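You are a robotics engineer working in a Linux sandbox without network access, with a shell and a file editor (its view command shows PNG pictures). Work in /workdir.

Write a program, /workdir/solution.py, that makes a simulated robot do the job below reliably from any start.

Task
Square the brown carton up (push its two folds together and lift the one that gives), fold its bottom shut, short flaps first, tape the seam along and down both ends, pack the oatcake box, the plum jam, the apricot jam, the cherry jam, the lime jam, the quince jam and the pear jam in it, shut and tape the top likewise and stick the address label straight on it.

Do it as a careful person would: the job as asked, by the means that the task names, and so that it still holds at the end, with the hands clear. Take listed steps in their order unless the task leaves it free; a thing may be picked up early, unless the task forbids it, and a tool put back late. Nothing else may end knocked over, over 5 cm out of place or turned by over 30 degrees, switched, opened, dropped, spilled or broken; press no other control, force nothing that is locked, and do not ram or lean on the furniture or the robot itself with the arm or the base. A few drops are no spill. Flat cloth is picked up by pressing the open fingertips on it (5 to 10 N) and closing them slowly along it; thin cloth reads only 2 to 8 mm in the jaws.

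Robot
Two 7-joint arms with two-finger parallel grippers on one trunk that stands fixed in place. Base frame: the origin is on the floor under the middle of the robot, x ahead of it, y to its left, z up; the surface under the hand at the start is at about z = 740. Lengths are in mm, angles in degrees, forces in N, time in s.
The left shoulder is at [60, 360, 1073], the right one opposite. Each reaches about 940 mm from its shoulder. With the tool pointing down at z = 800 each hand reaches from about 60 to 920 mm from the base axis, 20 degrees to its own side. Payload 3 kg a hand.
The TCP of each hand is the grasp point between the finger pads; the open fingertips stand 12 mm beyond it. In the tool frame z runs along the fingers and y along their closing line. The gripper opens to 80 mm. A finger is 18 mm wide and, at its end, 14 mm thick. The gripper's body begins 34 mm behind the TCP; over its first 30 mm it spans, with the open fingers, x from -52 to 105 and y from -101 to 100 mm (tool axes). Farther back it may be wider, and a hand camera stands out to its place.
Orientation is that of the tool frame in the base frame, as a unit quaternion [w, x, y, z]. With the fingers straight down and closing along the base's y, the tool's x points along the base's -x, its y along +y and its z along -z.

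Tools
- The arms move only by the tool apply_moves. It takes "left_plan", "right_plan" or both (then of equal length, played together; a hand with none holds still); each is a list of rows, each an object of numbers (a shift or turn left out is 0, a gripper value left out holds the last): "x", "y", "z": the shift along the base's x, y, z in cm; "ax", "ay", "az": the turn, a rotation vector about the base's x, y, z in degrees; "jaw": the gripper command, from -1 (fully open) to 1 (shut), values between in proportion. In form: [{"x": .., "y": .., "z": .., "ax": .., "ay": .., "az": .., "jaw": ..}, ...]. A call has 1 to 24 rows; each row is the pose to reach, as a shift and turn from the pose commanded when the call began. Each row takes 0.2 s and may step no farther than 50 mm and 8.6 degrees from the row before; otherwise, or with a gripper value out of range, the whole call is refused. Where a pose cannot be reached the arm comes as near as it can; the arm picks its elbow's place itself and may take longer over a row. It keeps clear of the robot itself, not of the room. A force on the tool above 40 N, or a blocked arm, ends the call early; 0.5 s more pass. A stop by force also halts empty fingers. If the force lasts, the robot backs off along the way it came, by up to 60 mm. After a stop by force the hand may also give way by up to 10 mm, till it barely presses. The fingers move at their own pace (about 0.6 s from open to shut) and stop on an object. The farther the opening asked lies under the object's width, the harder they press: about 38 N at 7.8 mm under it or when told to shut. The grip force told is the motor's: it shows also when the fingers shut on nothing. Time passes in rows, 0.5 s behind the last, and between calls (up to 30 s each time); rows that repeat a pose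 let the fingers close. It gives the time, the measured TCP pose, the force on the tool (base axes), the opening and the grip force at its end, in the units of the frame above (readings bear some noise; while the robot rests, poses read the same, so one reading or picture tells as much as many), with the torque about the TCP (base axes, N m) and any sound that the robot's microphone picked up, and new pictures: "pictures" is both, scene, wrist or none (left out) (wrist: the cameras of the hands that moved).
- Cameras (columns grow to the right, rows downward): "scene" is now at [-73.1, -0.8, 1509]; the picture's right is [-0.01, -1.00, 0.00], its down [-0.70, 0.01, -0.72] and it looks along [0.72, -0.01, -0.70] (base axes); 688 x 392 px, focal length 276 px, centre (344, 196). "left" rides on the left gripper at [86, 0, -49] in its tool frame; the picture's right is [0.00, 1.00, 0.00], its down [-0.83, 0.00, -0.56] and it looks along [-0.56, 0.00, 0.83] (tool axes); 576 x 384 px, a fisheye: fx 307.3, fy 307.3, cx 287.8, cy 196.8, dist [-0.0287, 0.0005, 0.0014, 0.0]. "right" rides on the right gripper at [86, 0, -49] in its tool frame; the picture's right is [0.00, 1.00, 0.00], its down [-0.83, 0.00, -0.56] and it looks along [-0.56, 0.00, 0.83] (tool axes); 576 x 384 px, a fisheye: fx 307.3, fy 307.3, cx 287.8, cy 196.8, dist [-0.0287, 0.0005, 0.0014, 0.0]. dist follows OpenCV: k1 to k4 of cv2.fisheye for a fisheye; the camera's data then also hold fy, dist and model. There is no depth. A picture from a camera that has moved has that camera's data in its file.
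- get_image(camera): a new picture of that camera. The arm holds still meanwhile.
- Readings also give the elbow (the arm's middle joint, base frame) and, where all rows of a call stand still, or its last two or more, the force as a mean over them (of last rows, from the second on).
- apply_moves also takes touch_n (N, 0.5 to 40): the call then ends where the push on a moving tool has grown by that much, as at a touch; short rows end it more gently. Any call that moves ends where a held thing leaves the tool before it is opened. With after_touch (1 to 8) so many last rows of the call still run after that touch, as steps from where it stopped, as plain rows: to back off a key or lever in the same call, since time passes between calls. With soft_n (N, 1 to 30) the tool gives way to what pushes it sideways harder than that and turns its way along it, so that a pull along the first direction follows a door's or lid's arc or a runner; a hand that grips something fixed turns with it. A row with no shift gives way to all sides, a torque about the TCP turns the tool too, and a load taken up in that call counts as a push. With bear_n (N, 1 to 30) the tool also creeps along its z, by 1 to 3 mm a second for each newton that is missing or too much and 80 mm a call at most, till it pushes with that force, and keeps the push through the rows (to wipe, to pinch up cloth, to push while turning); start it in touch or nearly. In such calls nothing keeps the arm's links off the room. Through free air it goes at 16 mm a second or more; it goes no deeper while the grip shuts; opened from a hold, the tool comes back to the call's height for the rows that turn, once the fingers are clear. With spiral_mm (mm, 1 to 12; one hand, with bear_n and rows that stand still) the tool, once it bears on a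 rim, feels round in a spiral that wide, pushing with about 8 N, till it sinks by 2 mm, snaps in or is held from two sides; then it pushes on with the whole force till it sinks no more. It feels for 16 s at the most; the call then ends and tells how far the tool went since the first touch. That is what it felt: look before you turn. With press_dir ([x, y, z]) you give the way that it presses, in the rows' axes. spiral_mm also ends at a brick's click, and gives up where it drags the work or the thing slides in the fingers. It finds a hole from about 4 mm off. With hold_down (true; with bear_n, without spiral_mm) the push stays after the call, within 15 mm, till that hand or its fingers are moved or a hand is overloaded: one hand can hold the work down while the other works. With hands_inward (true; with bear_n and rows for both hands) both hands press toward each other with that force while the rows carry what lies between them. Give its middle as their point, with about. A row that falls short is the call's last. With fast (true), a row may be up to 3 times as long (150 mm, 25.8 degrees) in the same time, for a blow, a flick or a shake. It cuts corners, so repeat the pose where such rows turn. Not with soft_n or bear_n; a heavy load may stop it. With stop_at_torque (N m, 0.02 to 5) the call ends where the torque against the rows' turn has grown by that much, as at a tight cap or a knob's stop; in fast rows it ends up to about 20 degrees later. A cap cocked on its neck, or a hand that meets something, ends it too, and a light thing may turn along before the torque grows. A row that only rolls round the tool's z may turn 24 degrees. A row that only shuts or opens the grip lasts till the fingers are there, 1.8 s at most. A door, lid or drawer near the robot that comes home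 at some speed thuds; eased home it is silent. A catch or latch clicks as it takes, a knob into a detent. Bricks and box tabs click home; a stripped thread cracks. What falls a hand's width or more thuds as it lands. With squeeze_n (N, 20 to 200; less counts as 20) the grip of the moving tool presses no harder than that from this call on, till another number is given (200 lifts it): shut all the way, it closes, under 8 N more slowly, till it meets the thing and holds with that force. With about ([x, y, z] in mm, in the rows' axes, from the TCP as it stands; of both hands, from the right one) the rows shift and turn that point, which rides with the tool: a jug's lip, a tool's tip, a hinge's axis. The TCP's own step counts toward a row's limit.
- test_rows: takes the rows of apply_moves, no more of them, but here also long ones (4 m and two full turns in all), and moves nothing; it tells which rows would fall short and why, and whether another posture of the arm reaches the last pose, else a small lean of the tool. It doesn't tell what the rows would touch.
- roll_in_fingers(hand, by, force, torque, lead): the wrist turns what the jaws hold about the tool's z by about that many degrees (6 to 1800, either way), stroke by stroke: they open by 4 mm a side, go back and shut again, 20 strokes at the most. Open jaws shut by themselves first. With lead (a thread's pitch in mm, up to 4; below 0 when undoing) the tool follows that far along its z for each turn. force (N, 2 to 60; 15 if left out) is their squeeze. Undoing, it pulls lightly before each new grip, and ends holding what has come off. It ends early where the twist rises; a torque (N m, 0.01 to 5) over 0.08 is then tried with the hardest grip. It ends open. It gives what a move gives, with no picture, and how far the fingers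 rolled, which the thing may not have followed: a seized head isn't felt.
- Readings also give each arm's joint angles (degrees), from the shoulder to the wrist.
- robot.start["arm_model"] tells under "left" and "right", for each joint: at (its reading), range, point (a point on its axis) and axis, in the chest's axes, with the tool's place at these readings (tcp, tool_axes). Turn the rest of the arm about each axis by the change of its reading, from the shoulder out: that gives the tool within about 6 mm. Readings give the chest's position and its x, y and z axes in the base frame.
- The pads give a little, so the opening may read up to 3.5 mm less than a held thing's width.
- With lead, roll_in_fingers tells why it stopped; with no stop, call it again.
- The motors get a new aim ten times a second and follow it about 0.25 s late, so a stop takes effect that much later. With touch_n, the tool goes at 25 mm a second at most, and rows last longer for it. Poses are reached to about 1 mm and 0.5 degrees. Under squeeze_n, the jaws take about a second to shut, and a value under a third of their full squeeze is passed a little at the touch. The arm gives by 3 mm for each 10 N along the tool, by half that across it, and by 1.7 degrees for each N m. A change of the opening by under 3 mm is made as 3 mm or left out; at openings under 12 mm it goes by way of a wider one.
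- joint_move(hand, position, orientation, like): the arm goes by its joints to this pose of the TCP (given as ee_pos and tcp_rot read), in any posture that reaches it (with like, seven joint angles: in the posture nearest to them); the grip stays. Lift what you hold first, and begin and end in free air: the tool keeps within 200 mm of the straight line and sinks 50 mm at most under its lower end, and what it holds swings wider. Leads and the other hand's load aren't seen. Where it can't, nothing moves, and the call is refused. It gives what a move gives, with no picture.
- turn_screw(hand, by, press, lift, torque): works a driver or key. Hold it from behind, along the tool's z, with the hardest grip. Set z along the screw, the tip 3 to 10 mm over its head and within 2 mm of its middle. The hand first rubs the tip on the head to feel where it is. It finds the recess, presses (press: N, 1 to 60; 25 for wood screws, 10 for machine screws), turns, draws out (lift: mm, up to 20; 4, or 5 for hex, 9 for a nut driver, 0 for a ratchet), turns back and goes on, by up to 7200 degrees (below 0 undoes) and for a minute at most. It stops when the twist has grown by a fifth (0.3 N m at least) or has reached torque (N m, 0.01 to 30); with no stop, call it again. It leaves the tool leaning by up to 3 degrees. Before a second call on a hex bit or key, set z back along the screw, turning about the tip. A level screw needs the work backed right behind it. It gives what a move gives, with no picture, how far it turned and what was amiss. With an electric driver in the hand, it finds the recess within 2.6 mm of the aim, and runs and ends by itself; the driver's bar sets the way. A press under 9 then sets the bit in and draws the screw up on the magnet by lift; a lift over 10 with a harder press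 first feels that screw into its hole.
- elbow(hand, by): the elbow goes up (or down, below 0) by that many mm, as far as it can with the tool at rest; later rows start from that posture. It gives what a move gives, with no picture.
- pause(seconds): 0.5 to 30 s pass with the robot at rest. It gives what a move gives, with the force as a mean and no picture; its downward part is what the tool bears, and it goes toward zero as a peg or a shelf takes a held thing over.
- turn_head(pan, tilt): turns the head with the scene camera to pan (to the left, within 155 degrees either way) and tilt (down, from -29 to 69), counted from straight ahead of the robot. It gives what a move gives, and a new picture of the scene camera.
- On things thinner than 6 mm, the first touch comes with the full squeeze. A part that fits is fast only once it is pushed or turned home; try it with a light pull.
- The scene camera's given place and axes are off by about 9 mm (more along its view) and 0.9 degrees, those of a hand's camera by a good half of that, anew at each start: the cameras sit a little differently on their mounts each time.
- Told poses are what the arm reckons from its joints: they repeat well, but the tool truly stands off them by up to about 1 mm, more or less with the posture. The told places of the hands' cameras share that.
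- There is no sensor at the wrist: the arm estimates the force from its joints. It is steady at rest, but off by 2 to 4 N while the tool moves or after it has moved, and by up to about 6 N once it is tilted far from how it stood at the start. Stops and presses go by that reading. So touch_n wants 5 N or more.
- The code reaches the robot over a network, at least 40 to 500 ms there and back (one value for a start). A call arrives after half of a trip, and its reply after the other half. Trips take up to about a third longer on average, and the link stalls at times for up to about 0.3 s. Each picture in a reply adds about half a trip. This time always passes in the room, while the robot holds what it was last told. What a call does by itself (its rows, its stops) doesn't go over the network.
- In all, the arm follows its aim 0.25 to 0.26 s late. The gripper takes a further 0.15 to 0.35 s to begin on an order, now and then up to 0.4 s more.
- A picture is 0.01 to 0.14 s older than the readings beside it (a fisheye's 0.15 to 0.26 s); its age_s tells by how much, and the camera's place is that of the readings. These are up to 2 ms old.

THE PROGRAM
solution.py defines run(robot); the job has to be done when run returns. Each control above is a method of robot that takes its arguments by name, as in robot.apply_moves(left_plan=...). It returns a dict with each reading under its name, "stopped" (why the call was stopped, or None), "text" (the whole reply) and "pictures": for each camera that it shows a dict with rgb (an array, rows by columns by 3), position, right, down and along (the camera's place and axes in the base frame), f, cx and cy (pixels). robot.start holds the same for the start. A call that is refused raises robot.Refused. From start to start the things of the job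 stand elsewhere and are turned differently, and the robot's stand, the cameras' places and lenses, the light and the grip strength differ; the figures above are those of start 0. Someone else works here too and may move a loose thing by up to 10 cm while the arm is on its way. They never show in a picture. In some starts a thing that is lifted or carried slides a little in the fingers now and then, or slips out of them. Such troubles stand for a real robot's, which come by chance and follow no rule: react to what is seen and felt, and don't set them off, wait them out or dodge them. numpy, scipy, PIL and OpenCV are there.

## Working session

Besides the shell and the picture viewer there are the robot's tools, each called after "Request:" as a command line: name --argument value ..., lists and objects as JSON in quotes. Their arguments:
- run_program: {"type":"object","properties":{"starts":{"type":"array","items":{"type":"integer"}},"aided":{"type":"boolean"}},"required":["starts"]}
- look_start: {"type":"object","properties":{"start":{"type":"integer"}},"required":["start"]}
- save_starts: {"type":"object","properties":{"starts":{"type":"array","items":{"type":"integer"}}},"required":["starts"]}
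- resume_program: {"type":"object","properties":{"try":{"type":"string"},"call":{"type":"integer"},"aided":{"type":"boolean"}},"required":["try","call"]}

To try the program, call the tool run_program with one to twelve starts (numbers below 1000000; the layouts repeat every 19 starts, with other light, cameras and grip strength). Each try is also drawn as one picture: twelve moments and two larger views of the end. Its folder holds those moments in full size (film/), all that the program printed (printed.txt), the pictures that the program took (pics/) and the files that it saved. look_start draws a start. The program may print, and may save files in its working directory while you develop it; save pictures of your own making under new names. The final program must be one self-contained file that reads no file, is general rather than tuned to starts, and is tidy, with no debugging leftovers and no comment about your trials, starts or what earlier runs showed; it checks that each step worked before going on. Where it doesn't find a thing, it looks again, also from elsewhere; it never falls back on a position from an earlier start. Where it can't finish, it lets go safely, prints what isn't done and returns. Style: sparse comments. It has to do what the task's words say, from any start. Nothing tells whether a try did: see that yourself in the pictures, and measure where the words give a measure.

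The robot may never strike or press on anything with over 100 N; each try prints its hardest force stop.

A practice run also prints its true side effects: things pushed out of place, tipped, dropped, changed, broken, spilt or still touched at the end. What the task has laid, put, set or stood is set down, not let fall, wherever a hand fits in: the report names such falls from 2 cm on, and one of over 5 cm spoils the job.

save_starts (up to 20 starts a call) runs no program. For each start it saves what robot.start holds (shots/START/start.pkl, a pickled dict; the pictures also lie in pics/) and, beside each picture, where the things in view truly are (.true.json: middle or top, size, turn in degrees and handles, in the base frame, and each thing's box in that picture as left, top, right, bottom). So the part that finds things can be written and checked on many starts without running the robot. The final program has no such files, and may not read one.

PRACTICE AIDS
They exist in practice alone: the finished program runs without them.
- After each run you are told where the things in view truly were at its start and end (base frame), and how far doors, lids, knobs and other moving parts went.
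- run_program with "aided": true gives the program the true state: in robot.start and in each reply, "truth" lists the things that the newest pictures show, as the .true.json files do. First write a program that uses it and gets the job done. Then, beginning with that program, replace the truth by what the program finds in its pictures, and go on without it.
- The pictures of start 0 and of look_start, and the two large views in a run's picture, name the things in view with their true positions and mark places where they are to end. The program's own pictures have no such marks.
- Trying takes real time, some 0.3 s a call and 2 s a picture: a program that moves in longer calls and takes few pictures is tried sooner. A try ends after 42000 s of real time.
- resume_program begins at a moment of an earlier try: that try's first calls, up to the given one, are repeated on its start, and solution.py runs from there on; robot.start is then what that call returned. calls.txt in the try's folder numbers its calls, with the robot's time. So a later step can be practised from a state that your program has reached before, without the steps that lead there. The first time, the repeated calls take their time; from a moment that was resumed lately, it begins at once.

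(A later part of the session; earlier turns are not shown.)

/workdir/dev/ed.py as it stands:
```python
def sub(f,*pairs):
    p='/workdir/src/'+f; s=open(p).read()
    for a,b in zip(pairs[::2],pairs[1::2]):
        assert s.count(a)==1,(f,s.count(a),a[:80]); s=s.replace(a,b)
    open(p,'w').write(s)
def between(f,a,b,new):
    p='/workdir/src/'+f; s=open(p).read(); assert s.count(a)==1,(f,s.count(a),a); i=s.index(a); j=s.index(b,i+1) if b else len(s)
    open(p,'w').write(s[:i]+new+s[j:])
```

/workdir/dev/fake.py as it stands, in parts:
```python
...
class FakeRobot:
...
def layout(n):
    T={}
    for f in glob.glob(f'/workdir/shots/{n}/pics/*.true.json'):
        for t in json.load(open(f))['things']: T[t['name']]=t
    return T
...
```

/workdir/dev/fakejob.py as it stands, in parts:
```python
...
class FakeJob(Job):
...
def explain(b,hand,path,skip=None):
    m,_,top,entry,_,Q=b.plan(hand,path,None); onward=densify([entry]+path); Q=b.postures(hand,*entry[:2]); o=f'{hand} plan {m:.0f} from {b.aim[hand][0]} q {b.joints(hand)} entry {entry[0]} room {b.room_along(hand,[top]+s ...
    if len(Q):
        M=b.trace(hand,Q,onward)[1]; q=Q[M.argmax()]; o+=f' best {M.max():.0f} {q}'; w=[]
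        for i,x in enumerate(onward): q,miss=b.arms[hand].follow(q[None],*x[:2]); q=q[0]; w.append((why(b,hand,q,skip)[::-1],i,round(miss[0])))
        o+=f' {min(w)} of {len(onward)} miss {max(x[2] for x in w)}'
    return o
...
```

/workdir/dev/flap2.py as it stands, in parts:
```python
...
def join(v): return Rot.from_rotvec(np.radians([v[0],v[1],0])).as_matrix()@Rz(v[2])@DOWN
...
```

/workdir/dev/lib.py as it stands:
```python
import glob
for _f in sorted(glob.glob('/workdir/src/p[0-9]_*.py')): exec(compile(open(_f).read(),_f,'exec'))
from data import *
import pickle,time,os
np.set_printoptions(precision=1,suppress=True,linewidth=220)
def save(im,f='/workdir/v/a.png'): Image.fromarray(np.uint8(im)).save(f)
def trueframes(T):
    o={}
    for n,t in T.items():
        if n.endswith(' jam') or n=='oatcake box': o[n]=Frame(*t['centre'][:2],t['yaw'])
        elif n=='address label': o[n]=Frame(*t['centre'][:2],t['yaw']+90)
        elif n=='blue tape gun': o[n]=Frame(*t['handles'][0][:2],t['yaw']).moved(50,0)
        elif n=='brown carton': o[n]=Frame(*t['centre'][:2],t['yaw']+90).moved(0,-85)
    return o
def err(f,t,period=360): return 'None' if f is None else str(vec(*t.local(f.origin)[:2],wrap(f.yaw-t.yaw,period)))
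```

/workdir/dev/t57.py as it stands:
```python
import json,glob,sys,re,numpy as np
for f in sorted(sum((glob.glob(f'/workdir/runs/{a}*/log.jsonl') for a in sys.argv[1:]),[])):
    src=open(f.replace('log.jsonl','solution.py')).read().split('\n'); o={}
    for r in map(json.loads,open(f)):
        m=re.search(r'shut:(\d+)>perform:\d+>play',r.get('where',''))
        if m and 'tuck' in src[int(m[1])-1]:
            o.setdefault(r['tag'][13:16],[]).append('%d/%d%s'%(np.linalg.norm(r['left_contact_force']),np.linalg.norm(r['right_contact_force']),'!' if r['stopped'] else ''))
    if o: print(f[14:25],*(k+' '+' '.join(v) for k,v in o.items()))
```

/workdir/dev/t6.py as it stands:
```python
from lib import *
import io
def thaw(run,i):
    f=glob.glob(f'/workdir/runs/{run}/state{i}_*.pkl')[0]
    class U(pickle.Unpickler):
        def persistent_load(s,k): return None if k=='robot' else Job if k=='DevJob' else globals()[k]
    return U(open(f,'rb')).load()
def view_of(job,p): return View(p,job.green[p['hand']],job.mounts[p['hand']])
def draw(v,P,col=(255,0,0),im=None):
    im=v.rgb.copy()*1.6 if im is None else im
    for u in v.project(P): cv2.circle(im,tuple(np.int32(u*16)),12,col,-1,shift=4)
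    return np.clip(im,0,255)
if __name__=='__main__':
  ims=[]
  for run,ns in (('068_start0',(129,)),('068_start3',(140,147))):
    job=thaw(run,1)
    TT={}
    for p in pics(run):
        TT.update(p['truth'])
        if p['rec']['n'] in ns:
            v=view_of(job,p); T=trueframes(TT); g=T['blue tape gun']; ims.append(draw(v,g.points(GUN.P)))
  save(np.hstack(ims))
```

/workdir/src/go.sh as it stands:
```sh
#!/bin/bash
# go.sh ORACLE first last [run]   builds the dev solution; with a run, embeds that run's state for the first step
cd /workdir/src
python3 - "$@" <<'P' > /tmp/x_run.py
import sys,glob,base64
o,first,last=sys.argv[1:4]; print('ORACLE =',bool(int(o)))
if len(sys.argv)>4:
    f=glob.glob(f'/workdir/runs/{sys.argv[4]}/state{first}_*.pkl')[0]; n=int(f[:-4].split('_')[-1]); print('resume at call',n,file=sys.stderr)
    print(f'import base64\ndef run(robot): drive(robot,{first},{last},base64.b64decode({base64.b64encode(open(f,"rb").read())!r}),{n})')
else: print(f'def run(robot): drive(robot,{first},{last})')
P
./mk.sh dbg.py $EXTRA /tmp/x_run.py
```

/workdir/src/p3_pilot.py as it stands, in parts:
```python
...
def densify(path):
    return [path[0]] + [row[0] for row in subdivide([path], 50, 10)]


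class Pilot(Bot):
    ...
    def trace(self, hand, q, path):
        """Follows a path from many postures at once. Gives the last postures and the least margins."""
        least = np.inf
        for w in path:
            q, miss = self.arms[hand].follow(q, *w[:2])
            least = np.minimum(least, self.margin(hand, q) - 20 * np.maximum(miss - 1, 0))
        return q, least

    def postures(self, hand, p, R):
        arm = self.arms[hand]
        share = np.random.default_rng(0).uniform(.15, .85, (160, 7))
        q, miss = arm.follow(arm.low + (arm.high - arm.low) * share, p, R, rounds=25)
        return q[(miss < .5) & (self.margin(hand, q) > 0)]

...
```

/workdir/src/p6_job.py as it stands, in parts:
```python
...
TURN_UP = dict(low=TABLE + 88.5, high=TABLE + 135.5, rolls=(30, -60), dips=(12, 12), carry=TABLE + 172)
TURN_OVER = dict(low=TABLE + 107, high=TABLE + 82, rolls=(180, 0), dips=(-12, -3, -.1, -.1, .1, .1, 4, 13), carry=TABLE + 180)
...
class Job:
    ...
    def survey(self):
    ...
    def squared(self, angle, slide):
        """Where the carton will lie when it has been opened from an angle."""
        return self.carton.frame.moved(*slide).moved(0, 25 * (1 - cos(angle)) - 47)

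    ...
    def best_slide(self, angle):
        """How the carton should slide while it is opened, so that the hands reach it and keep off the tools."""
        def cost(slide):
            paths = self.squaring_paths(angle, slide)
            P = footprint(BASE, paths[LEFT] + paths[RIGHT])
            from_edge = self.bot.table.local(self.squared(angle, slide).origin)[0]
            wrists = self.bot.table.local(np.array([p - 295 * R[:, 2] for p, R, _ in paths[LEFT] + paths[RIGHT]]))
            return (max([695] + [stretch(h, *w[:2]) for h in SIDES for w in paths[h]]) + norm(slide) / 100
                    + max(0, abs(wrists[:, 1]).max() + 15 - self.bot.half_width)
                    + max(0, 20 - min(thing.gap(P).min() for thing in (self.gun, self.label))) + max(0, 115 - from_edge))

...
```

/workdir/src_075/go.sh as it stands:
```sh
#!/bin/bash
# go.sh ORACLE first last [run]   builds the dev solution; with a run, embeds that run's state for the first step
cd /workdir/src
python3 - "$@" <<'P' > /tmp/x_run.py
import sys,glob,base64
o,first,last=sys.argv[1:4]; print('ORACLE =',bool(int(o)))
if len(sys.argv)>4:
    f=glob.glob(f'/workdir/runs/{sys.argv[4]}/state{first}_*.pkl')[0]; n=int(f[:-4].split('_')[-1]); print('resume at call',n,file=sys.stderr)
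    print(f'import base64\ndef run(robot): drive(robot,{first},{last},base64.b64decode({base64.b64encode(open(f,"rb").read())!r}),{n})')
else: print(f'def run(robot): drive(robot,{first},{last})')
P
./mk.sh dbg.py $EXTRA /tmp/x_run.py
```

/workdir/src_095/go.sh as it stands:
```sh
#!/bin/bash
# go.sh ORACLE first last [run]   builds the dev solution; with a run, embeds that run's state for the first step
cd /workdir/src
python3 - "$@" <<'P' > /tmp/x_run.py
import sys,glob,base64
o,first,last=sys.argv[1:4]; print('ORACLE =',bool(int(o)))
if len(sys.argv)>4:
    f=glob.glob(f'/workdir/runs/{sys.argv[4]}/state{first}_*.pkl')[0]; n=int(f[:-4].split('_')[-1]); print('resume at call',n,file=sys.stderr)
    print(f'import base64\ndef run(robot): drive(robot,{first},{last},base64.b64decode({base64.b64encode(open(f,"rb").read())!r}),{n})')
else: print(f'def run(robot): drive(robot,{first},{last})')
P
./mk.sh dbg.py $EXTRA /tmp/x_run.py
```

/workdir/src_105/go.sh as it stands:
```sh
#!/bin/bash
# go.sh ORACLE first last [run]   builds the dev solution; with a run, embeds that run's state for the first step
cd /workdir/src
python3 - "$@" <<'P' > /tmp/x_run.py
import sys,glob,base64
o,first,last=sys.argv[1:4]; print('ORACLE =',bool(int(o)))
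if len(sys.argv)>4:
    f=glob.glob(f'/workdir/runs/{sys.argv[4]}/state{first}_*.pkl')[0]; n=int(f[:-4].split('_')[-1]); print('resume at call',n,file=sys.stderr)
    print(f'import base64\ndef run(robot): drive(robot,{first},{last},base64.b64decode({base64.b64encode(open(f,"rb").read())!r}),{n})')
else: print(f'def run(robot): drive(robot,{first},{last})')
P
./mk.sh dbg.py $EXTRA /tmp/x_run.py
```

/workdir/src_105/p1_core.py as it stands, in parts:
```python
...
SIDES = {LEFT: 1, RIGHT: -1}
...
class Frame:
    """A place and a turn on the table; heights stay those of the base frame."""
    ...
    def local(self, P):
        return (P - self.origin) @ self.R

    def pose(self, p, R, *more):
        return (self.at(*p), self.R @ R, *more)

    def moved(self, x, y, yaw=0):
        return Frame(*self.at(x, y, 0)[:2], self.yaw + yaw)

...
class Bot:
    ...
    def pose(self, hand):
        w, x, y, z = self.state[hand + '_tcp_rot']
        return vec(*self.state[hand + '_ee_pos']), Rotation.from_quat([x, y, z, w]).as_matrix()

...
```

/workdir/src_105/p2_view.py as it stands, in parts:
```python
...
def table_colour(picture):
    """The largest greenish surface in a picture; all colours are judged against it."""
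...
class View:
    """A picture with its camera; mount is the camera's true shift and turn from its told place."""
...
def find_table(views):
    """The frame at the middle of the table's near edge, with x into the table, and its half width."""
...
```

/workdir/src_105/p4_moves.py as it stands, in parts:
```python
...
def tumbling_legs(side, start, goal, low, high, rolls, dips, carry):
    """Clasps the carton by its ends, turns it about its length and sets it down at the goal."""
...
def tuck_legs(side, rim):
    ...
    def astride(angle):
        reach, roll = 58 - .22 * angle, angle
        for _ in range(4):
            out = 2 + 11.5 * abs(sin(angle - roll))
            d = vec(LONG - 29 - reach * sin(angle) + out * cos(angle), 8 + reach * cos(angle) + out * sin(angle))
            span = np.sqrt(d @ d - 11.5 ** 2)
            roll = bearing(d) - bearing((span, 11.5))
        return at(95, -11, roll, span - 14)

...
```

```bash
cd /workdir; python3 dev/lg.py 107_start68 115 170 | cut -c1-200; cat > dev/t82.py <<'P'
from t6 import *
import fake
run='106_start68'
job=thaw(run,3); bot=job.bot
rs={r['n']:r for r in log('107_start68') if 'right_ee_pos' in r}
c=[r for r in log('107_start68') if r['call']=='say' and 'CARTON' in r['text']]
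job.carton.frame=Frame(704,-93,2)
bot.state=rs[max(rs)]; bot.aim={h:bot.pose(h) for h in SIDES}
for h,s in SIDES.items():
    path=sum(tumbling_legs(s,job.carton.frame,job.work,**TURN_UP),[])
    print(fake.explain(bot,h,path))
P
cd dev; python3 t82.py
```

```text
115 STEP 3 standing it bottom up wall 0
116 apply begin:1628>travel:792>play:237 l[703 143 1004]F[-6 0 0]w71 r[690 -271 1005]F[0 0 1]w71 
117 apply begin:1628>travel:792>play:237 l[703 105 982]F[-3 0 0]w71 r[685 -231 981]F[-1 -1 3]w71 
118 apply tumble:1689>play:237 l[702 102 912]F[-4 1 0]w71 r[685 -228 912]F[0 1 3]w71 
119 apply tumble:1690>play:237 l[702 90 831]F[-5 0 1]w71 r[685 -216 832]F[0 1 3]w71 
120 apply tumble:1691>play:237 l[702 70 833]F[-4 4 3]w71 r[686 -197 832]F[0 -4 2]w72 
121 apply tumble:1692>play:237 l[702 66 833]F[-3 4 4]w71 r[686 -192 832]F[-1 -4 1]w72 
122 apply back_out:1634>shift:267>play:237 l[702 75 856]F[-4 0 0]w71 r[685 -201 856]F[-2 2 1]w71 
123 apply back_out:1634>shift:267>play:237 l[702 95 871]F[-4 0 0]w71 r[685 -220 872]F[-1 2 2]w71 
124 apply back_out:1634>shift:267>play:237 l[702 95 972]F[-4 -1 0]w71 r[685 -222 971]F[-1 0 2]w71 
125 apply travel:783>change_posture:809>play:237 l[702 95 972]F[-4 0 1]w71 r[659 -249 972]F[-2 -1 2]w71 
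126 apply travel:783>change_posture:809>play:237 l[702 95 972]F[-4 0 1]w71 r[684 -313 1031]F[-1 0 2]w71 
127 apply inspect:1328>travel:792>play:237 l[704 143 1003]F[-4 -3 -1]w80 r[684 -312 1031]F[2 1 1]w80 
128 apply inspect:1328>travel:792>play:237 l[706 186 1031]F[-3 -2 2]w80 r[684 -313 1031]F[0 1 2]w80 
129 pause inspect:1329>look:1236>rest:257 l[706 186 1031]F[-3 -2 2]w80 r[684 -313 1031]F[0 1 2]w80 
130 get_i tumble:1697>inspect:1329>look:1237  
131 get_i tumble:1697>inspect:1329>look:1237  
131 CARTON lying 2 guess (699.3, -62.4, -1.2) [85] got (701.7, 17.6, 2.0) [24] 0.71 true (703.0, 21.0, 1.9) [22] [21.7]
132 apply pick:1369>travel:792>play:237 l[706 186 1031]F[-2 -2 2]w80 r[747 -370 846]F[0 1 3]w80 
133 pause pick:1372>look:1236>rest:257 l[706 186 1031]F[-2 -2 2]w80 r[747 -370 846]F[0 1 3]w80 
134 get_i errand:1536>pick:1372>look:1237  
134 refind quince jam True  moved 1.1 err [-0.6 -1.2  0. ]
135 apply pick:1379>take:1386>play:237 l[706 186 1031]F[-2 -1 1]w80 r[746 -373 831]F[-1 0 4]w80 
136 apply take:1387>feel:277>play:237 l[706 186 1031]F[-2 -1 1]w80 r[746 -372 801]F[-2 1 2]w80 
137 apply take:1387>grip:271>play:237 l[706 186 1031]F[-2 -2 1]w80 r[746 -372 801]F[0 0 2]w50 
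138 apply take:1396>shift:267>play:237 l[706 186 1031]F[-3 -1 1]w80 r[746 -372 889]F[-1 1 0]w50 
139 apply put:1403>travel:792>play:237 l[706 186 1031]F[-2 -1 2]w80 r[758 -383 889]F[-1 0 0]w50 
140 apply put:1406>feel:277>play:237 l[706 186 1031]F[-3 0 1]w80 r[759 -384 801]F[0 2 3]w50 row 19 (right hand): changed by as much as was asked
141 apply let_go:1415>grip:271>play:237 l[706 186 1031]F[-3 0 1]w80 r[759 -384 801]F[0 2 3]w64 
142 apply let_go:1418>shift:267>play:237 l[706 186 1031]F[-2 -1 1]w80 r[759 -383 831]F[-1 1 2]w64 
143 apply let_go:1419>shift:267>play:237 l[706 186 1031]F[-3 1 2]w80 r[759 -384 893]F[-1 1 0]w64 
144 apply look_over:1475>travel:792>play:237 l[620 396 1050]F[-3 -1 2]w80 r[620 -225 1050]F[0 0 2]w80 
145 pause look_over:1476>look:1236>rest:257 l[620 395 1050]F[-2 -1 2]w80 r[620 -225 1050]F[0 0 2]w80 
146 get_i make_room:1551>look_over:1476>look:1237  
147 get_i make_room:1551>look_over:1476>look:1237  
148 apply begin:1628>travel:792>play:237 l[694 239 865]F[-3 -1 1]w48 r[709 -206 928]F[0 2 2]w48 
149 apply square:1652>open_out:1664>play:237 l[694 239 806]F[-3 0 2]w48 r[709 -205 867]F[0 0 4]w48 
150 apply square:1652>open_out:1669>play:237 l[695 224 755]F[-4 11 3]w48 r[710 -190 820]F[2 -11 7]w48 
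151 apply square:1652>open_out:1670>play:237 l[697 162 756]F[-3 6 1]w48 r[709 -181 904]F[-2 -2 9]w48 
152 apply square:1652>open_out:1670>play:237 l[699 108 756]F[-4 8 1]w48 r[708 -139 927]F[-2 -1 21]w48 
153 apply press:289>shift:267>play:237 l[699 105 756]F[-4 4 0]w48 r[708 -139 926]F[0 -1 10]w48 
154 apply square:1652>open_out:1674>play:237 l[695 194 906]F[-4 -2 1]w48 r[708 -138 926]F[1 0 10]w48 
155 apply square:1652>open_out:1675>play:237 l[695 194 906]F[-4 -1 2]w48 r[705 -88 897]F[0 2 6]w48 
156 apply square:1652>open_out:1677>play:237 l[695 194 906]F[-5 0 2]w48 r[704 -64 880]F[-1 -2 5]w48 row 8 (right hand): changed by as much as was asked
157 apply square:1652>open_out:1678>play:237 l[695 194 906]F[-5 0 2]w48 r[708 -153 922]F[0 2 8]w48 
158 apply square:1652>open_out:1678>play:237 l[695 193 906]F[-4 0 1]w48 r[710 -235 984]F[0 1 3]w48 
159 apply inspect:1328>travel:792>play:237 l[695 192 1031]F[-3 1 1]w80 r[714 -308 1029]F[-3 -1 1]w80 
160 pause inspect:1329>look:1236>rest:257 l[695 193 1030]F[-3 1 1]w80 r[714 -308 1029]F[-3 -2 2]w80 
161 get_i square:1655>inspect:1329>look:1237  
162 get_i square:1655>inspect:1329>look:1237  
162 CARTON lying 2 guess (704.3, -57.2, 2.0) [85] got (704.9, -95.9, 1.1) [80] 0.64 true (706.0, -96.0, 2.3) [79] [79.0]
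163 apply travel:783>change_posture:809>play:237 l[663 114 972]F[-4 0 2]w80 r[714 -308 1029]F[0 -1 3]w80 
164 apply travel:783>change_posture:809>play:237 l[700 72 980]F[-4 0 0]w80 r[713 -308 1029]F[-2 1 2]w80 
165 apply travel:783>change_posture:809>play:237 l[700 72 980]F[-4 0 -1]w80 r[714 -308 1029]F[-1 1 2]w80 
166 joint travel:783>change_posture:813>reposture:295 l[701 72 980]F[-4 0 -2]w80 r[560 -300 1080]F[0 1 0]w80 
167 apply draw_back:796>travel:792>play:237 l[701 72 980]F[-4 0 -2]w80 r[560 -300 1080]F[1 1 0]w80 
167 FAIL <lambda>:1897>tumble:1687>begin:1628>travel:787>require:31 Trouble('no safe way for the arm')
168 get_i   
169 get_i   
left plan 21 from [701.2  72.4 980.5] q [  2.9  32.4   9.3 103.7  92.2  66.3  13.8] entry [696.8  75.5 980.8] room 37 n=83 best 22 [ 36.4  34.9 -30.7 105.9 107.4  81.9  15.8] ((22, 'slack6'), 29, 0) of 30 miss 0
right plan -25 from [ 560.  -299.9 1079.9] q [ 11.8  -8.   -4.7 126.6  -0.7  61.1   7.5] entry [ 708.5 -261.6  980.8] room 40 n=0
```

```bash
cd /workdir/dev; cat > t83.py <<'P'
from fake import *
def one(n):
    r=FakeRobot(n); job=FakeJob(r); r.job=job; job.n=n
    try: job.survey()
    except Exception as e: return f'{n} fail'
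    b=job.bot; slide=job.best_slide(0); sq=job.squared(0,slide); b.things=[]
    def best(h,path):
        Q=b.postures(h,*path[0][:2])
        return round(b.trace(h,Q,densify(path))[1].max()) if len(Q) else -99
    o=f'{n}: table y {b.table.y:.0f} yaw {b.table.yaw:.0f} slide {np.round(slide)} sq {b.table.local(sq.origin)[:2].round()} {sq.yaw-b.table.yaw:.0f} work {b.table.local(job.work.origin)[:2].round()} {job.work.yaw-b.table.yaw:.0f}'
    for f,how in (sq,TURN_UP),(job.work,TURN_OVER):
        o+=' |'+' '.join(str(min(best(h,sum(tumbling_legs(s,f.moved(0,dy),job.work,**how),[])) for h,s in SIDES.items())) for dy in (-50,-35,-20,0,20,40))
    return o
if __name__=='__main__':
    from multiprocessing import Pool
    with Pool(2) as p:
        for o in p.imap(one,range(19)): print(o,flush=True)
P
OMP_NUM_THREADS=1 python3 t83.py
```

```text
0: table y -13 yaw -0 slide [-35.   0.   0.] sq [158. -47.] 0 work [ 92. -13.] -10 |36 36 36 36 36 36 |81 81 81 81 81 81
1: table y 10 yaw -0 slide [-35.   0.   0.] sq [145. -92.] 0 work [ 92. -36.] -10 |37 37 37 37 37 37 |81 81 81 81 81 81
2: table y -18 yaw 0 slide [-35.   0.   0.] sq [175. -44.] -0 work [92.  0.] -10 |43 43 43 43 43 43 |81 81 81 81 81 81
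3: table y 0 yaw -1 slide [0 0 0] sq [167. -53.] 1 work [ 92. -24.] -9 |38 38 38 38 38 38 |81 81 81 81 81 81
4: table y 17 yaw -0 slide [-35. -60.   0.] sq [165. -88.] 0 work [ 92. -40.] -10 |25 39 39 39 39 39 |79 81 81 81 81 81
5 fail
6: table y -7 yaw -0 slide [-35.   0.   0.] sq [170. -54.] 0 work [ 92. -13.] -10 |41 41 41 41 41 41 |81 81 81 81 81 81
7: table y -7 yaw -0 slide [  0. -30.  -0.] sq [209. -93.] -1 work [92.  1.] -10 |4 19 34 50 50 50 |81 81 81 81 81 81
8: table y 86 yaw -1 slide [-70. -60.   0.] sq [ 131. -106.] 1 work [  94. -108.] -9 |-99 14 29 39 39 39 |3 18 33 50 50 50
9: table y -7 yaw -0 slide [-35.   0.   0.] sq [164. -54.] 0 work [ 92. -17.] -10 |39 39 39 39 39 39 |81 81 81 81 81 81
10: table y 20 yaw 0 slide [-35.   0.   0.] sq [160. -82.] -0 work [ 92. -46.] -10 |27 37 37 37 37 37 |70 81 81 81 81 81
11: table y 88 yaw 0 slide [-35. -90.   3.] sq [ 100. -115.] -0 work [  92. -113.] -6 |-99 -99 6 23 23 23 |-99 -99 11 28 28 28
12: table y -10 yaw -0 slide [-35.   0.   0.] sq [160. -52.] 0 work [ 92. -16.] -10 |37 37 37 37 37 37 |81 81 81 81 81 81
13: table y 75 yaw 0 slide [-35.   0.   0.] sq [193. -37.] 23 work [ 92. -80.] -10 |49 51 51 51 51 51 |21 35 50 68 68 68
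14: table y 32 yaw -2 slide [-35.   0.   1.] sq [154. -38.] 0 work [ 93. -38.] -9 |49 49 49 49 49 49 |68 81 81 81 81 81
15: table y 33 yaw -1 slide [-35.   0.   0.] sq [124. -62.] 12 work [ 93. -82.] -10 |21 21 21 21 21 21 |27 42 57 74 74 74
16: table y -20 yaw -0 slide [-35.   0.   0.] sq [165. -42.] 0 work [92. -3.] -10 |39 39 39 39 39 39 |81 81 81 81 81 81
17: table y 50 yaw -0 slide [  0. -30.   0.] sq [167. -89.] 5 work [ 92. -73.] -10 |24 39 39 39 39 39 |48 62 77 81 81 81
18: table y -25 yaw 0 slide [-35.   0.  -4.] sq [160. -35.] 4 work [92. -4.] -10 |35 35 35 35 35 35 |81 81 81 81 81 81
```

```bash
cd /workdir/dev; cat > e.py <<'P'
from ed import *
sub('p6_job.py', "abs(wrists[:, 1]).max() + 15 - self.bot.half_width", "abs(wrists[:, 1]).max() + (55 if angle else 15) - self.bot.half_width")
P
python3 e.py; python3 - <<'P'
from fake import *
for n in (5,24,43,0):
    if os.path.exists(f'/workdir/shots/{n}'):
        T=layout(n); print(n)
        for k,t in T.items(): print('   ',k,t.get('centre'),t.get('yaw'),t.get('handles'))
        r=FakeRobot(n); tb,hw=find_table([View(p,table_colour(p),np.zeros(6)) for p in r.start['pictures'].values()]); print(vars(tb),hw); 
        if n==24: break
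P
```

```text
5
    oatcake box [323.0, 628.0, 770.0] 107.0 None
    brown carton inside None -50.0 None
    plum jam [411.0, 362.0, 772.0] -14.0 None
    apricot jam [291.0, 507.0, 772.0] 135.0 None
    cherry jam [255.0, 766.0, 772.0] 53.0 None
    lime jam [709.0, 136.0, 772.0] 39.0 None
    quince jam [807.0, 29.0, 772.0] 22.0 None
    pear jam [735.0, 278.0, 772.0] -35.0 None
    address label [444.0, 736.0, 815.0] -50.0 None
    brown carton left bottom flap [500.0, 538.0, 749.0] None [[491.0, 495.0, 750.0]]
    brown carton front bottom flap [520.0, 508.0, 742.0] None [[468.0, 516.0, 742.0]]
    brown carton left wall [570.0, 595.0, 749.0] None None
    brown carton back bottom flap [629.0, 378.0, 752.0] None [[627.0, 326.0, 752.0]]
    label feeder [464.0, 753.0, 777.0] -50.0 None
    brown carton right bottom flap [654.0, 353.0, 745.0] None [[610.0, 352.0, 744.0]]
{'x': 435.22605351070183, 'y': 265.7958388337967, 'yaw': 46.01939010620117, 'origin': array([435.2, 265.8,   0. ]), 'R': array([[ 0.7, -0.7,  0. ],
       [ 0.7,  0.7,  0. ],
       [ 0. ,  0. ,  1. ]])} 598.8699419492546
24
    oatcake box [323.0, 628.0, 770.0] 107.0 None
    brown carton inside None -50.0 None
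    plum jam [411.0, 362.0, 772.0] -14.0 None
    apricot jam [291.0, 507.0, 772.0] 135.0 None
    cherry jam [255.0, 766.0, 772.0] 53.0 None
    lime jam [709.0, 136.0, 772.0] 39.0 None
    quince jam [807.0, 29.0, 772.0] 22.0 None
    pear jam [735.0, 278.0, 772.0] -35.0 None
    address label [444.0, 736.0, 815.0] -50.0 None
    brown carton left bottom flap [500.0, 538.0, 749.0] None [[491.0, 495.0, 750.0]]
    brown carton front bottom flap [520.0, 508.0, 742.0] None [[468.0, 516.0, 742.0]]
    brown carton left wall [570.0, 595.0, 749.0] None None
    label feeder [464.0, 753.0, 777.0] -50.0 None
    brown carton left top flap [639.0, 653.0, 749.0] None [[665.0, 675.0, 749.0]]
    brown carton back bottom flap [629.0, 378.0, 752.0] None [[627.0, 326.0, 752.0]]
    brown carton front top flap [664.0, 628.0, 742.0] None [[691.0, 651.0, 742.0]]
{'x': 439.98867055778345, 'y': 260.43451068514685, 'yaw': 46.49433135986328, 'origin': array([440. , 260.4,   0. ]), 'R': array([[ 0.7, -0.7,  0. ],
       [ 0.7,  0.7,  0. ],
       [ 0. ,  0. ,  1. ]])} 582.3963693390706
```

Request:
look_start --start 5

```text
time_s: 0.0
left_ee_pos: [355.7, 437.7, 1050.4]
left_tcp_rot: [0.0, 0.0, 1.0, 0.0]
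left_contact_force: [0.0, 0.0, 0.0]
left_wrist_torque: [0.0, 0.0, 0.0]
left_gripper_width: 80.0
left_finger_force: 0.1
left_joint angles: [2.2, -46.1, -16.3, 160.9, -12.9, 64.6, -3.6]
left_elbow: [-111.8, 389.9, 1348.9]
right_ee_pos: [405.8, 65.0, 1106.7]
right_tcp_rot: [0.0, 0.0, 1.0, 0.0]
right_contact_force: [0.0, 0.0, 0.0]
right_wrist_torque: [0.0, 0.0, 0.0]
right_gripper_width: 80.0
right_finger_force: 0.0
right_joint angles: [46.0, -1.4, 4.8, 114.9, 0.2, 66.5, 50.8]
right_elbow: [106.9, -302.1, 1391.1]
chest position: [0.1, 0.0, 1072.9]
chest axes: [[1.0, 0.0, 0.0], [0.0, 1.0, 0.0], [0.0, 0.0, 1.0]]
head pan, tilt: [32.6, 45.0]
pictures: runs/108_start5/pics/000_scene.png, runs/108_start5/pics/000_right.png, runs/108_start5/pics/000_left.png
```

```bash
cd /workdir; python3 - <<'P'
from PIL import Image
ims=[Image.open(f'runs/108_start5/pics/000_{c}.png').convert('RGB') for c in ('scene','left','right')]
print([i.size for i in ims])
s=ims[0].resize((1152,656)); W=Image.new('RGB',(1152,656+384)); W.paste(s,(0,0)); W.paste(ims[1].resize((576,384)),(0,656)); W.paste(ims[2].resize((576,384)),(576,656)); W.save('v/a.png')
P
```

```text
[(688, 392), (576, 384), (576, 384)]
```

View /workdir/v/a.png

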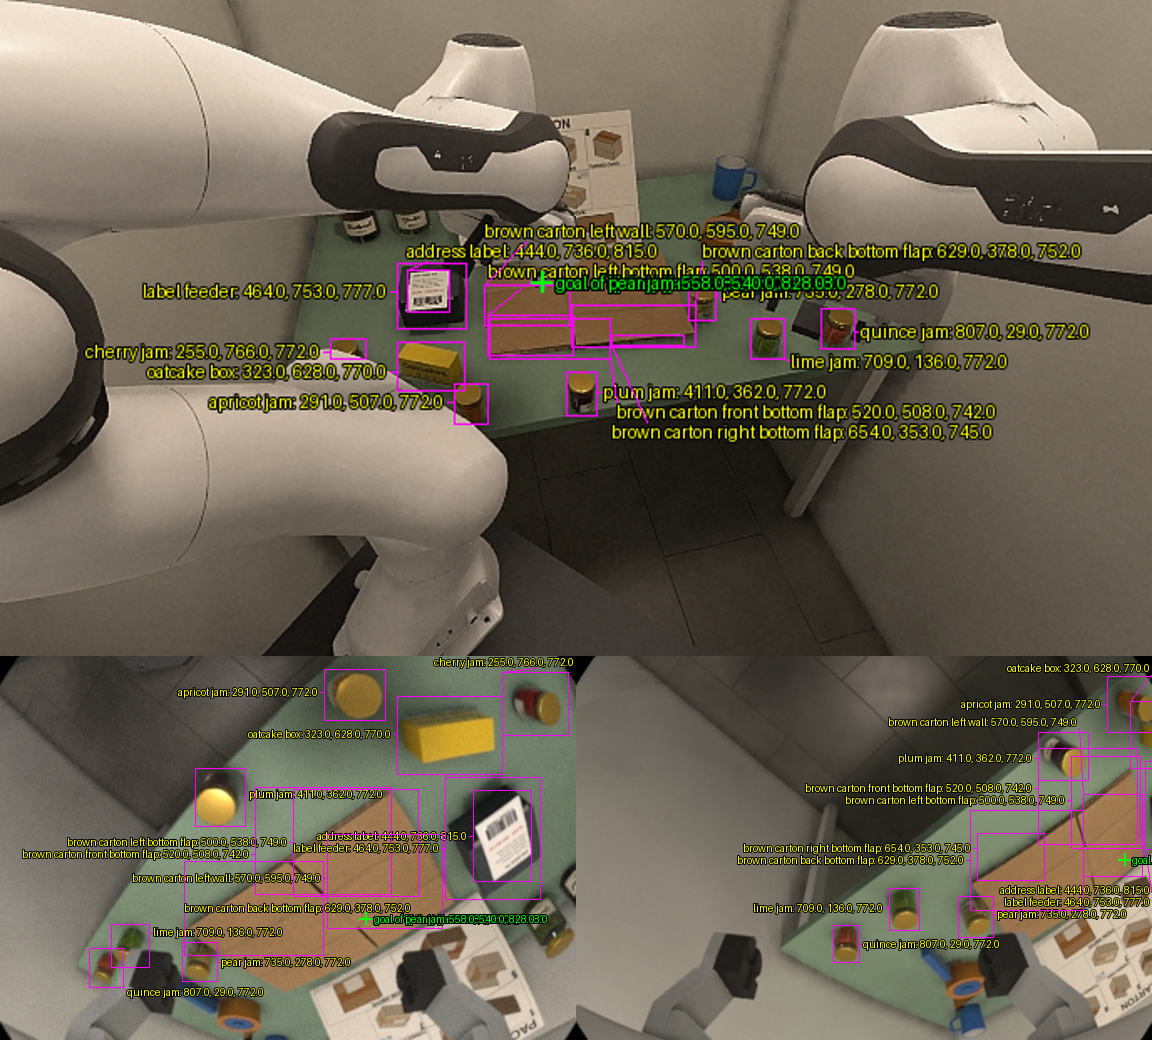

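```bash
cd /workdir; python3 - <<'P'
import json
L=[json.loads(l) for l in open('/workdir/runs/106_start69/log.jsonl')]
for r in L:
    if r.get('stopped'): print(r['n'],r['tag'],r['where'],r['stopped'][:200],r['left_contact_force'],r['right_contact_force'])
P
cat runs/106_start69/printed.txt | cut -c1-300
```

```text
30 making room make_room:1544><genexpr>:1544>stand_aside:1535>handle:1462>errand:1533>put_on_table:1427>put:1405>feel:277>play:237 stopped in row 19 (left hand): the force on the tool changed by as much as was asked; the commanded pose now lies on the row's line, as far along as the tool got [-1.0, 1.0, 1.3] [0.6, 0.2, 0.0]
42 making room make_room:1544><genexpr>:1544>stand_aside:1535>handle:1462>errand:1533>put_on_table:1427>put:1405>feel:277>play:237 stopped in row 19 (left hand): the force on the tool changed by as much as was asked; the commanded pose now lies on the row's line, as far along as the tool got [0.9, 0.1, 1.3] [0.3, 0.4, -0.3]
56 making room make_room:1544><genexpr>:1544>stand_aside:1535>handle:1462>errand:1533>put_on_table:1427>put:1405>feel:277>play:237 stopped in row 19 (right hand): the force on the tool changed by as much as was asked; the commanded pose now lies on the row's line, as far along as the tool got [-1.1, -0.3, 0.1] [0.5, 1.2, 1.2]
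68 making room make_room:1544><genexpr>:1544>stand_aside:1535>handle:1462>errand:1533>put_on_table:1427>put:1405>feel:277>play:237 stopped in row 19 (right hand): the force on the tool changed by as much as was asked; the commanded pose now lies on the row's line, as far along as the tool got [-1.9, -0.5, -0.9] [0.4, 0.0, 0.7]
94 squaring the carton square:1645>open_out:1676>play:237 stopped in row 8 (right hand): the force on the tool changed by as much as was asked; the commanded pose now lies on the row's line, as far along as the tool got [-0.8, 0.1, -0.8] [-1.6, -1.8, 1.2]
201 taping the bottom tape:1733>run_tape:1787>return_gun:1591>handle:1462>errand:1589>put_on_table:1427>put:1405>feel:277>play:237 stopped in row 19 (right hand): the force on the tool changed by as much as was asked; the commanded pose now lies on the row's line, as far along as the tool got [-1.6, 0.4, -0.4] [-0.4, 0.7, -2.8]
252 packing pack:1812><genexpr>:1812>handle:1462>stow:1826>put:1405>feel:277>play:237 stopped in row 15 (left hand): the force on the tool changed by as much as was asked; the commanded pose now lies on the row's line, as far along as the tool got [-0.9, 1.2, 1.4] [-0.2, 0.7, -0.9]
304 packing pack:1812><genexpr>:1812>handle:1462>stow:1826>put:1405>feel:277>play:237 stopped in row 20 (left hand): the force on the tool changed by as much as was asked; the commanded pose now lies on the row's line, as far along as the tool got [-0.6, 0.5, 1.4] [0.1, 1.4, -1.1]
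353 packing pack:1812><genexpr>:1812>handle:1462>stow:1826>put:1405>feel:277>play:237 stopped in row 20 (right hand): the force on the tool changed by as much as was asked; the commanded pose now lies on the row's line, as far along as the tool got [-0.8, 0.6, -0.1] [0.4, -0.6, 0.4]
377 shutting the top shut:1720>perform:1637>play:237 stopped in row 2 (left hand): the force on the tool passed its limit at 51 N (the readings are from after the stop); the commanded pose is now the measured one [-4.8, 2.3, 7.5] [0.8, 0.9, 6.8]
456 taping the top tape:1733>run_tape:1787>return_gun:1591>handle:1462>errand:1589>put_on_table:1427>put:1405>feel:277>play:237 stopped in row 19 (right hand): the force on the tool changed by as much as was asked; the commanded pose now lies on the row's line, as far along as the tool got [-1.9, 0.5, 0.6] [-0.4, 1.0, -1.2]
493 sticking the label on stick_label:1882>feel:277>play:237 stopped in row 4 (left hand): the force on the tool changed by as much as was asked; the commanded pose now lies on the row's line, as far along as the tool got [-0.5, 0.9, 1.0] [0.1, 0.6, -0.8]
496 sticking the label on stick_label:1882>feel:277>play:237 stopped in row 4 (left hand): the force on the tool changed by as much as was asked; the commanded pose now lies on the row's line, as far along as the tool got [-0.5, 0.1, 2.0] [-0.4, 0.8, 0.5]
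499 sticking the label on stick_label:1882>feel:277>play:237 stopped in row 4 (left hand): the force on the tool changed by as much as was asked; the commanded pose now lies on the row's line, as far along as the tool got [-1.5, 0.4, 2.3] [-0.9, 1.0, 0.1]
done 509 1141
```

```bash
cd /workdir; python3 dev/lg.py 106_start69 358 400 | cut -c1-190; python3 dev/t57.py 106 2>&1 | tail -30
```

```text
358 apply inspect:1327>travel:792>play:237 l[682 217 1034]F[-1 0 1]w80 r[566 -269 1034]F[0 1 -1]w80 
359 pause inspect:1328>look:1234>rest:257 l[682 217 1034]F[-1 0 0]w80 r[566 -269 1034]F[0 0 -1]w80 
360 get_i shut:1711>inspect:1328>look:1235  
361 get_i shut:1711>inspect:1328>look:1235  
361 CARTON top 2 guess (623.9, -26.4, -13.5) [-58, -58, -18, -18] got (624.0, -26.0, -13.5) [-58, -58, -18, -18] 0.63 true (623.0, -26.5, -13.8) [-58, -58, -18, -17] [89.9]
362 apply begin:1624>travel:792>play:237 l[701 251 985]F[-1 1 0]w80 r[566 -309 985]F[0 2 0]w80 
363 apply shut:1723>perform:1637>play:237 l[698 237 855]F[0 1 1]w80 r[570 -294 854]F[0 0 0]w80 
364 apply shut:1723>perform:1637>play:237 l[671 126 892]F[1 2 3]w80 r[596 -183 893]F[-1 -3 1]w80 
365 apply shut:1723>perform:1637>play:237 l[664 96 839]F[0 -4 7]w80 r[604 -154 838]F[2 4 6]w80 
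366 apply shut:1723>perform:1637>play:237 l[675 144 978]F[0 0 -1]w80 r[592 -203 978]F[0 2 -1]w80 
367 apply inspect:1327>travel:792>play:237 l[682 217 1034]F[-1 0 1]w80 r[565 -270 1034]F[0 2 -3]w80 
368 pause inspect:1328>look:1234>rest:257 l[682 217 1034]F[-1 0 1]w80 r[565 -270 1034]F[0 2 -2]w80 
369 get_i shut:1711>inspect:1328>look:1235  
370 get_i shut:1711>inspect:1328>look:1235  
370 CARTON top 2 guess (624.0, -26.0, -13.5) [50, 50, -18, -18] got (623.3, -25.4, -13.2) [42, 44, -18, -16] 0.68 true (623.5, -26.5, -13.5) [43, 45, -18, -17] [89.9]
371 apply begin:1624>travel:792>play:237 l[633 187 1035]F[-1 0 1]w80 r[620 -236 1034]F[0 2 0]w80 
372 apply begin:1624>travel:792>play:237 l[588 161 1035]F[0 0 1]w80 r[660 -212 1035]F[1 2 -2]w80 
373 apply shut:1720>perform:1637>play:237 l[586 156 897]F[-1 0 0]w80 r[661 -207 897]F[1 2 -1]w80 
374 apply shut:1720>perform:1637>play:237 l[571 91 858]F[-3 -2 14]w79 r[676 -142 859]F[2 4 11]w80 
375 apply shut:1720>perform:1637>play:237 l[598 86 875]F[-17 6 28]w48 r[650 -137 876]F[10 1 23]w49 
376 apply shut:1720>perform:1637>play:237 l[606 84 862]F[-8 4 31]w16 r[644 -136 862]F[4 0 20]w17 
377 apply shut:1720>perform:1637>play:237 l[605 84 865]F[-5 2 8]w24 r[646 -137 867]F[1 1 7]w24 row 2 (left hand): passed its limit at 51 N 
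378 apply back_out:1630>shift:267>play:237 l[608 94 887]F[0 -1 -1]w51 r[643 -146 887]F[2 4 -3]w51 
379 apply back_out:1630>shift:267>play:237 l[613 114 902]F[-1 0 -1]w51 r[639 -166 903]F[2 3 -2]w51 
380 apply back_out:1630>shift:267>play:237 l[613 113 1002]F[-1 0 0]w51 r[638 -166 1003]F[1 2 -1]w51 
381 apply inspect:1327>travel:792>play:237 l[649 167 1014]F[-1 -1 1]w80 r[590 -234 1018]F[0 4 -2]w80 
382 apply inspect:1327>travel:792>play:237 l[682 218 1027]F[-1 -1 1]w80 r[565 -268 1026]F[2 1 -1]w80 
383 pause inspect:1328>look:1234>rest:257 l[682 218 1027]F[-1 0 1]w80 r[565 -268 1026]F[2 1 -1]w80 
384 get_i shut:1711>inspect:1328>look:1235  
385 get_i shut:1711>inspect:1328>look:1235  
385 CARTON top 2 guess (623.3, -25.4, -13.2) [85, 85, 33, 33] got (626.8, -26.3, -18.6) [84, 85, 34, 34] 0.8 true (626.0, -26.5, -18.7) [86, 86, 32, 33] [89.9]
386 apply begin:1624>travel:792>play:237 l[542 107 997]F[-1 0 1]w50 r[711 -160 997]F[0 2 -1]w50 
387 apply shut:1717>perform:1637>play:237 l[509 22 917]F[0 1 2]w50 r[744 -75 917]F[0 1 -2]w50 
388 apply shut:1717>perform:1637>play:237 l[573 -5 862]F[-6 0 4]w49 r[681 -49 862]F[4 0 4]w49 
389 apply shut:1717>perform:1637>play:237 l[547 4 909]F[-2 0 0]w50 r[706 -57 910]F[0 1 -1]w50 
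390 apply shut:1717>perform:1637>play:237 l[593 147 990]F[-1 -1 0]w50 r[661 -200 990]F[1 2 -1]w50 
391 apply inspect:1327>travel:792>play:237 l[707 211 1030]F[-1 0 0]w80 r[547 -264 1030]F[1 1 -1]w80 
392 pause inspect:1328>look:1234>rest:257 l[706 211 1030]F[-1 0 0]w80 r[547 -263 1030]F[1 1 -1]w80 
393 get_i shut:1711>inspect:1328>look:1235  
394 get_i shut:1711>inspect:1328>look:1235  
394 CARTON top 2 guess (626.8, -26.3, -18.6) [87, 87, 44, 44] got (626.6, -27.0, -18.6) [84, 87, 44, 44] 0.82 true (626.0, -26.5, -18.7) [87, 87, 43, 43] [89.9]
394 STEP 10 taping the top wall 785
395 apply begin:1624>travel:792>play:237 l[692 168 999]F[-1 0 1]w72 r[561 -223 1000]F[0 1 0]w72 
396 apply begin:1624>travel:792>play:237 l[680 132 972]F[-1 0 1]w72 r[573 -187 972]F[2 2 -1]w72 
397 apply tape:1731>tumble:1688>play:237 l[679 129 902]F[0 0 2]w72 r[574 -185 902]F[1 3 1]w72 
398 apply tape:1731>tumble:1689>play:237 l[675 118 822]F[-1 0 1]w72 r[578 -173 821]F[0 1 0]w72 
399 apply tape:1731>tumble:1690>play:237 l[671 103 822]F[2 11 0]w72 r[583 -157 821]F[-6 -9 2]w73 
400 apply tape:1731>tumble:1691>play:237 l[671 103 822]F[3 16 1]w72 r[583 -157 821]F[-8 -14 3]w73 
106_start65 bot 1/2 11/10 26/25 23/20 4/4 1/1 0/1 top 2/2 11/11 33/26 24/23 4/4 1/2 0/3
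106_start67 bot 2/3 16/17 30/28 28/31 2/7 4/5 3/4 top 2/5 14/17 34/27 13/17! 5/12 2/5 5/6
106_start69 bot 1/2 10/13 25/27 23/21 2/2 2/4 1/2 top 0/2 14/12 33/24 32/20 9/6!
106_start70 bot 4/5 11/12 24/27 19/22 4/6 4/2 4/2 top 3/3 11/14 27/28 23/23 3/4 5/4 4/3
106_start71 bot 1/3 17/10 31/22 29/18 5/6 1/3 1/5 top 1/4 17/11 36/22 27/19 4/5 1/4 0/3
106_start72 bot 3/2 11/10 26/22 21/19 5/3 2/3 1/3
106_start73 bot 2/2 16/12 28/25 25/22 5/2 2/1 4/2 top 2/2 12/11 31/24 10/10! 8/8 3/2 3/2
```

```bash
cd /workdir/src; cat ../dev/t57.py; sed -i 's/at(95, -11,/at(95, -8,/g' p4_moves.py; grep -n "at(95" p4_moves.py; ./go.sh 0 9 9 106_start69
```

```text
import json,glob,sys,re,numpy as np
for f in sorted(sum((glob.glob(f'/workdir/runs/{a}*/log.jsonl') for a in sys.argv[1:]),[])):
    src=open(f.replace('log.jsonl','solution.py')).read().split('\n'); o={}
    for r in map(json.loads,open(f)):
        m=re.search(r'shut:(\d+)>perform:\d+>play',r.get('where',''))
        if m and 'tuck' in src[int(m[1])-1]:
            o.setdefault(r['tag'][13:16],[]).append('%d/%d%s'%(np.linalg.norm(r['left_contact_force']),np.linalg.norm(r['right_contact_force']),'!' if r['stopped'] else ''))
    if o: print(f[14:25],*(k+' '+' '.join(v) for k,v in o.items()))
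122:        return at(95, -8, roll, span - 14)
124:    pinch = [at(95, -8, roll, 80) for roll in (18, 22, 26, 30, 34)]
129:            [at(140, 32, 15, 80), at(97, 30, 15, 80), at(96, 0, 15, 80), at(95, -8, 15, 80)], pinch, ease,resume at call 357
```

Request:
resume_program --try "106_start69" --call 357 --aided true

```text
start 69: the program ran to its end; ended at 858 s after 36 calls; force stops 0; side effects: none; picture: runs/109_start69/film.png
truly, at the start (base frame, mm): brown carton middle [720.0, 70.0, 742.0], turned -90.0 degrees; oatcake box middle [806.0, 414.0, 770.0], turned 142.0 degrees; brown carton inside top [675.0, 70.0, 828.0], turned -90.0 degrees; plum jam middle [901.0, 144.0, 772.0], turned -10.0 degrees; apricot jam middle [560.0, 375.0, 772.0], turned -144.0 degrees; cherry jam middle [750.0, 246.0, 772.0], turned -175.0 degrees; lime jam middle [560.0, -296.0, 772.0], turned 59.0 degrees; quince jam middle [558.0, -387.0, 772.0], turned 37.0 degrees; pear jam middle [690.0, -287.0, 772.0], turned -75.0 degrees; address label middle [845.0, 295.0, 815.0], turned -90.0 degrees; brown carton back bottom flap middle [626.0, -100.0, 752.0], turned to 0.0 degrees (shut 90.0, open 0.0); brown carton back wall middle [720.0, -100.0, 752.0], turned to 178.0 degrees (shut 90.0, open 0.0); brown carton back top flap middle [814.0, -100.0, 752.0], turned to 0.0 degrees (shut 90.0, open 0.0); brown carton front bottom flap middle [626.0, 70.0, 742.0], turned to 0.0 degrees (shut 90.0, open 0.0); blue tape gun middle [834.0, -371.0, 769.0], turned 10.0 degrees; brown carton left bottom flap middle [630.0, 105.0, 749.0], turned to 0.0 degrees (shut 90.0, open 0.0)
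truly, at the end (base frame, mm): brown carton middle [708.0, -48.0, 792.0], turned -104.0 degrees; plum jam middle [692.0, 32.0, 779.0], turned -34.0 degrees; apricot jam middle [591.0, 57.0, 779.0], turned 6.0 degrees; cherry jam middle [641.0, 39.0, 779.0], turned -180.0 degrees; lime jam middle [657.0, -111.0, 779.0], turned -48.0 degrees; quince jam middle [556.0, -86.0, 779.0], turned -139.0 degrees; pear jam middle [604.0, -94.0, 779.0], turned -80.0 degrees; address label middle [845.0, 295.0, 815.0], turned -90.0 degrees; brown carton left top flap middle [643.0, 50.0, 842.0], turned to 86.7 degrees (shut 90.0, open 0.0); brown carton right top flap middle [604.0, -103.0, 842.0], turned to 86.8 degrees (shut 90.0, open 0.0); brown carton left wall middle [653.0, 92.0, 792.0], turned to 89.9 degrees (shut 90.0, open 0.0); brown carton right wall middle [593.0, -145.0, 792.0], turned to 89.9 degrees (shut 90.0, open 0.0); brown carton front top flap middle [679.0, -41.0, 875.0], turned to 43.0 degrees (shut 90.0, open 0.0); brown carton back top flap middle [568.0, -12.0, 874.0], turned to 43.3 degrees (shut 90.0, open 0.0); label feeder middle [871.0, 295.0, 777.0], turned -90.0 degrees; brown carton back wall middle [539.0, -5.0, 792.0], turned to 90.1 degrees (shut 90.0, open 0.0)
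truly, parts that move: brown carton back bottom flap turns from 90 (shut) to 0 (open) degrees: 0 at the start, 0 to 90.1 on the way, 90 at the end; brown carton back wall turns from 90 (shut) to 0 (open) degrees: 178 at the start, 45.1 to 178 on the way, 90.1 at the end; brown carton back top flap turns from 90 (shut) to 0 (open) degrees: 0 at the start, -39.3 to 88.4 on the way, 43.3 at the end; brown carton front bottom flap turns from 90 (shut) to 0 (open) degrees: 0 at the start, 0 to 90.1 on the way, 90 at the end; brown carton left bottom flap turns from 90 (shut) to 0 (open) degrees: 0 at the start, 0 to 101.2 on the way, 89.7 at the end; brown carton left wall turns from 90 (shut) to 0 (open) degrees: 2 at the start, 2 to 134.9 on the way, 89.9 at the end; brown carton left top flap turns from 90 (shut) to 0 (open) degrees: 0 at the start, -111.8 to 100.8 on the way, 86.7 at the end; brown carton front top flap turns from 90 (shut) to 0 (open) degrees: 0 at the start, -42 to 87.7 on the way, 43 at the end
done 393 89
```

```bash
cd /workdir; python3 dev/t57.py 109; python3 dev/lg.py 109_start69 CARTON | cut -c1-200; cd src;  ./go.sh 0 0 99
```

```text
109_start69 top 1/2 9/8 27/22 9/8! 4/3 1/3 0/2
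361 CARTON top 2 guess (623.9, -26.4, -13.5) [-58, -58, -18, -18] got (623.9, -26.4, -13.5) [-58, -58, -18, -18] 0.63 true (623.0, -26.5, -13.8) [-58, -58, -18, -17] [89.9]
370 CARTON top 2 guess (623.9, -26.4, -13.5) [50, 50, -18, -18] got (623.1, -26.2, -13.0) [42, 44, -18, -16] 0.69 true (623.5, -26.5, -13.5) [45, 46, -18, -17] [89.9]
384 CARTON top 2 guess (623.1, -26.2, -13.0) [85, 85, 33, 33] got (623.4, -27.0, -14.6) [84, 84, 30, 33] 0.79 true (623.0, -26.5, -14.2) [85, 85, 30, 31] [89.9]
393 CARTON top 2 guess (623.4, -27.0, -14.6) [87, 87, 44, 44] got (623.5, -28.2, -14.5) [85, 87, 44, 44] 0.82 true (623.0, -26.5, -14.2) [87, 87, 43, 43] [89.9]
```

```bash
cd /workdir/src; sed -i 's/at(95, -8,/at(95, -9,/g' p4_moves.py; ./go.sh 0 0 99
```

```text
(no output)
```

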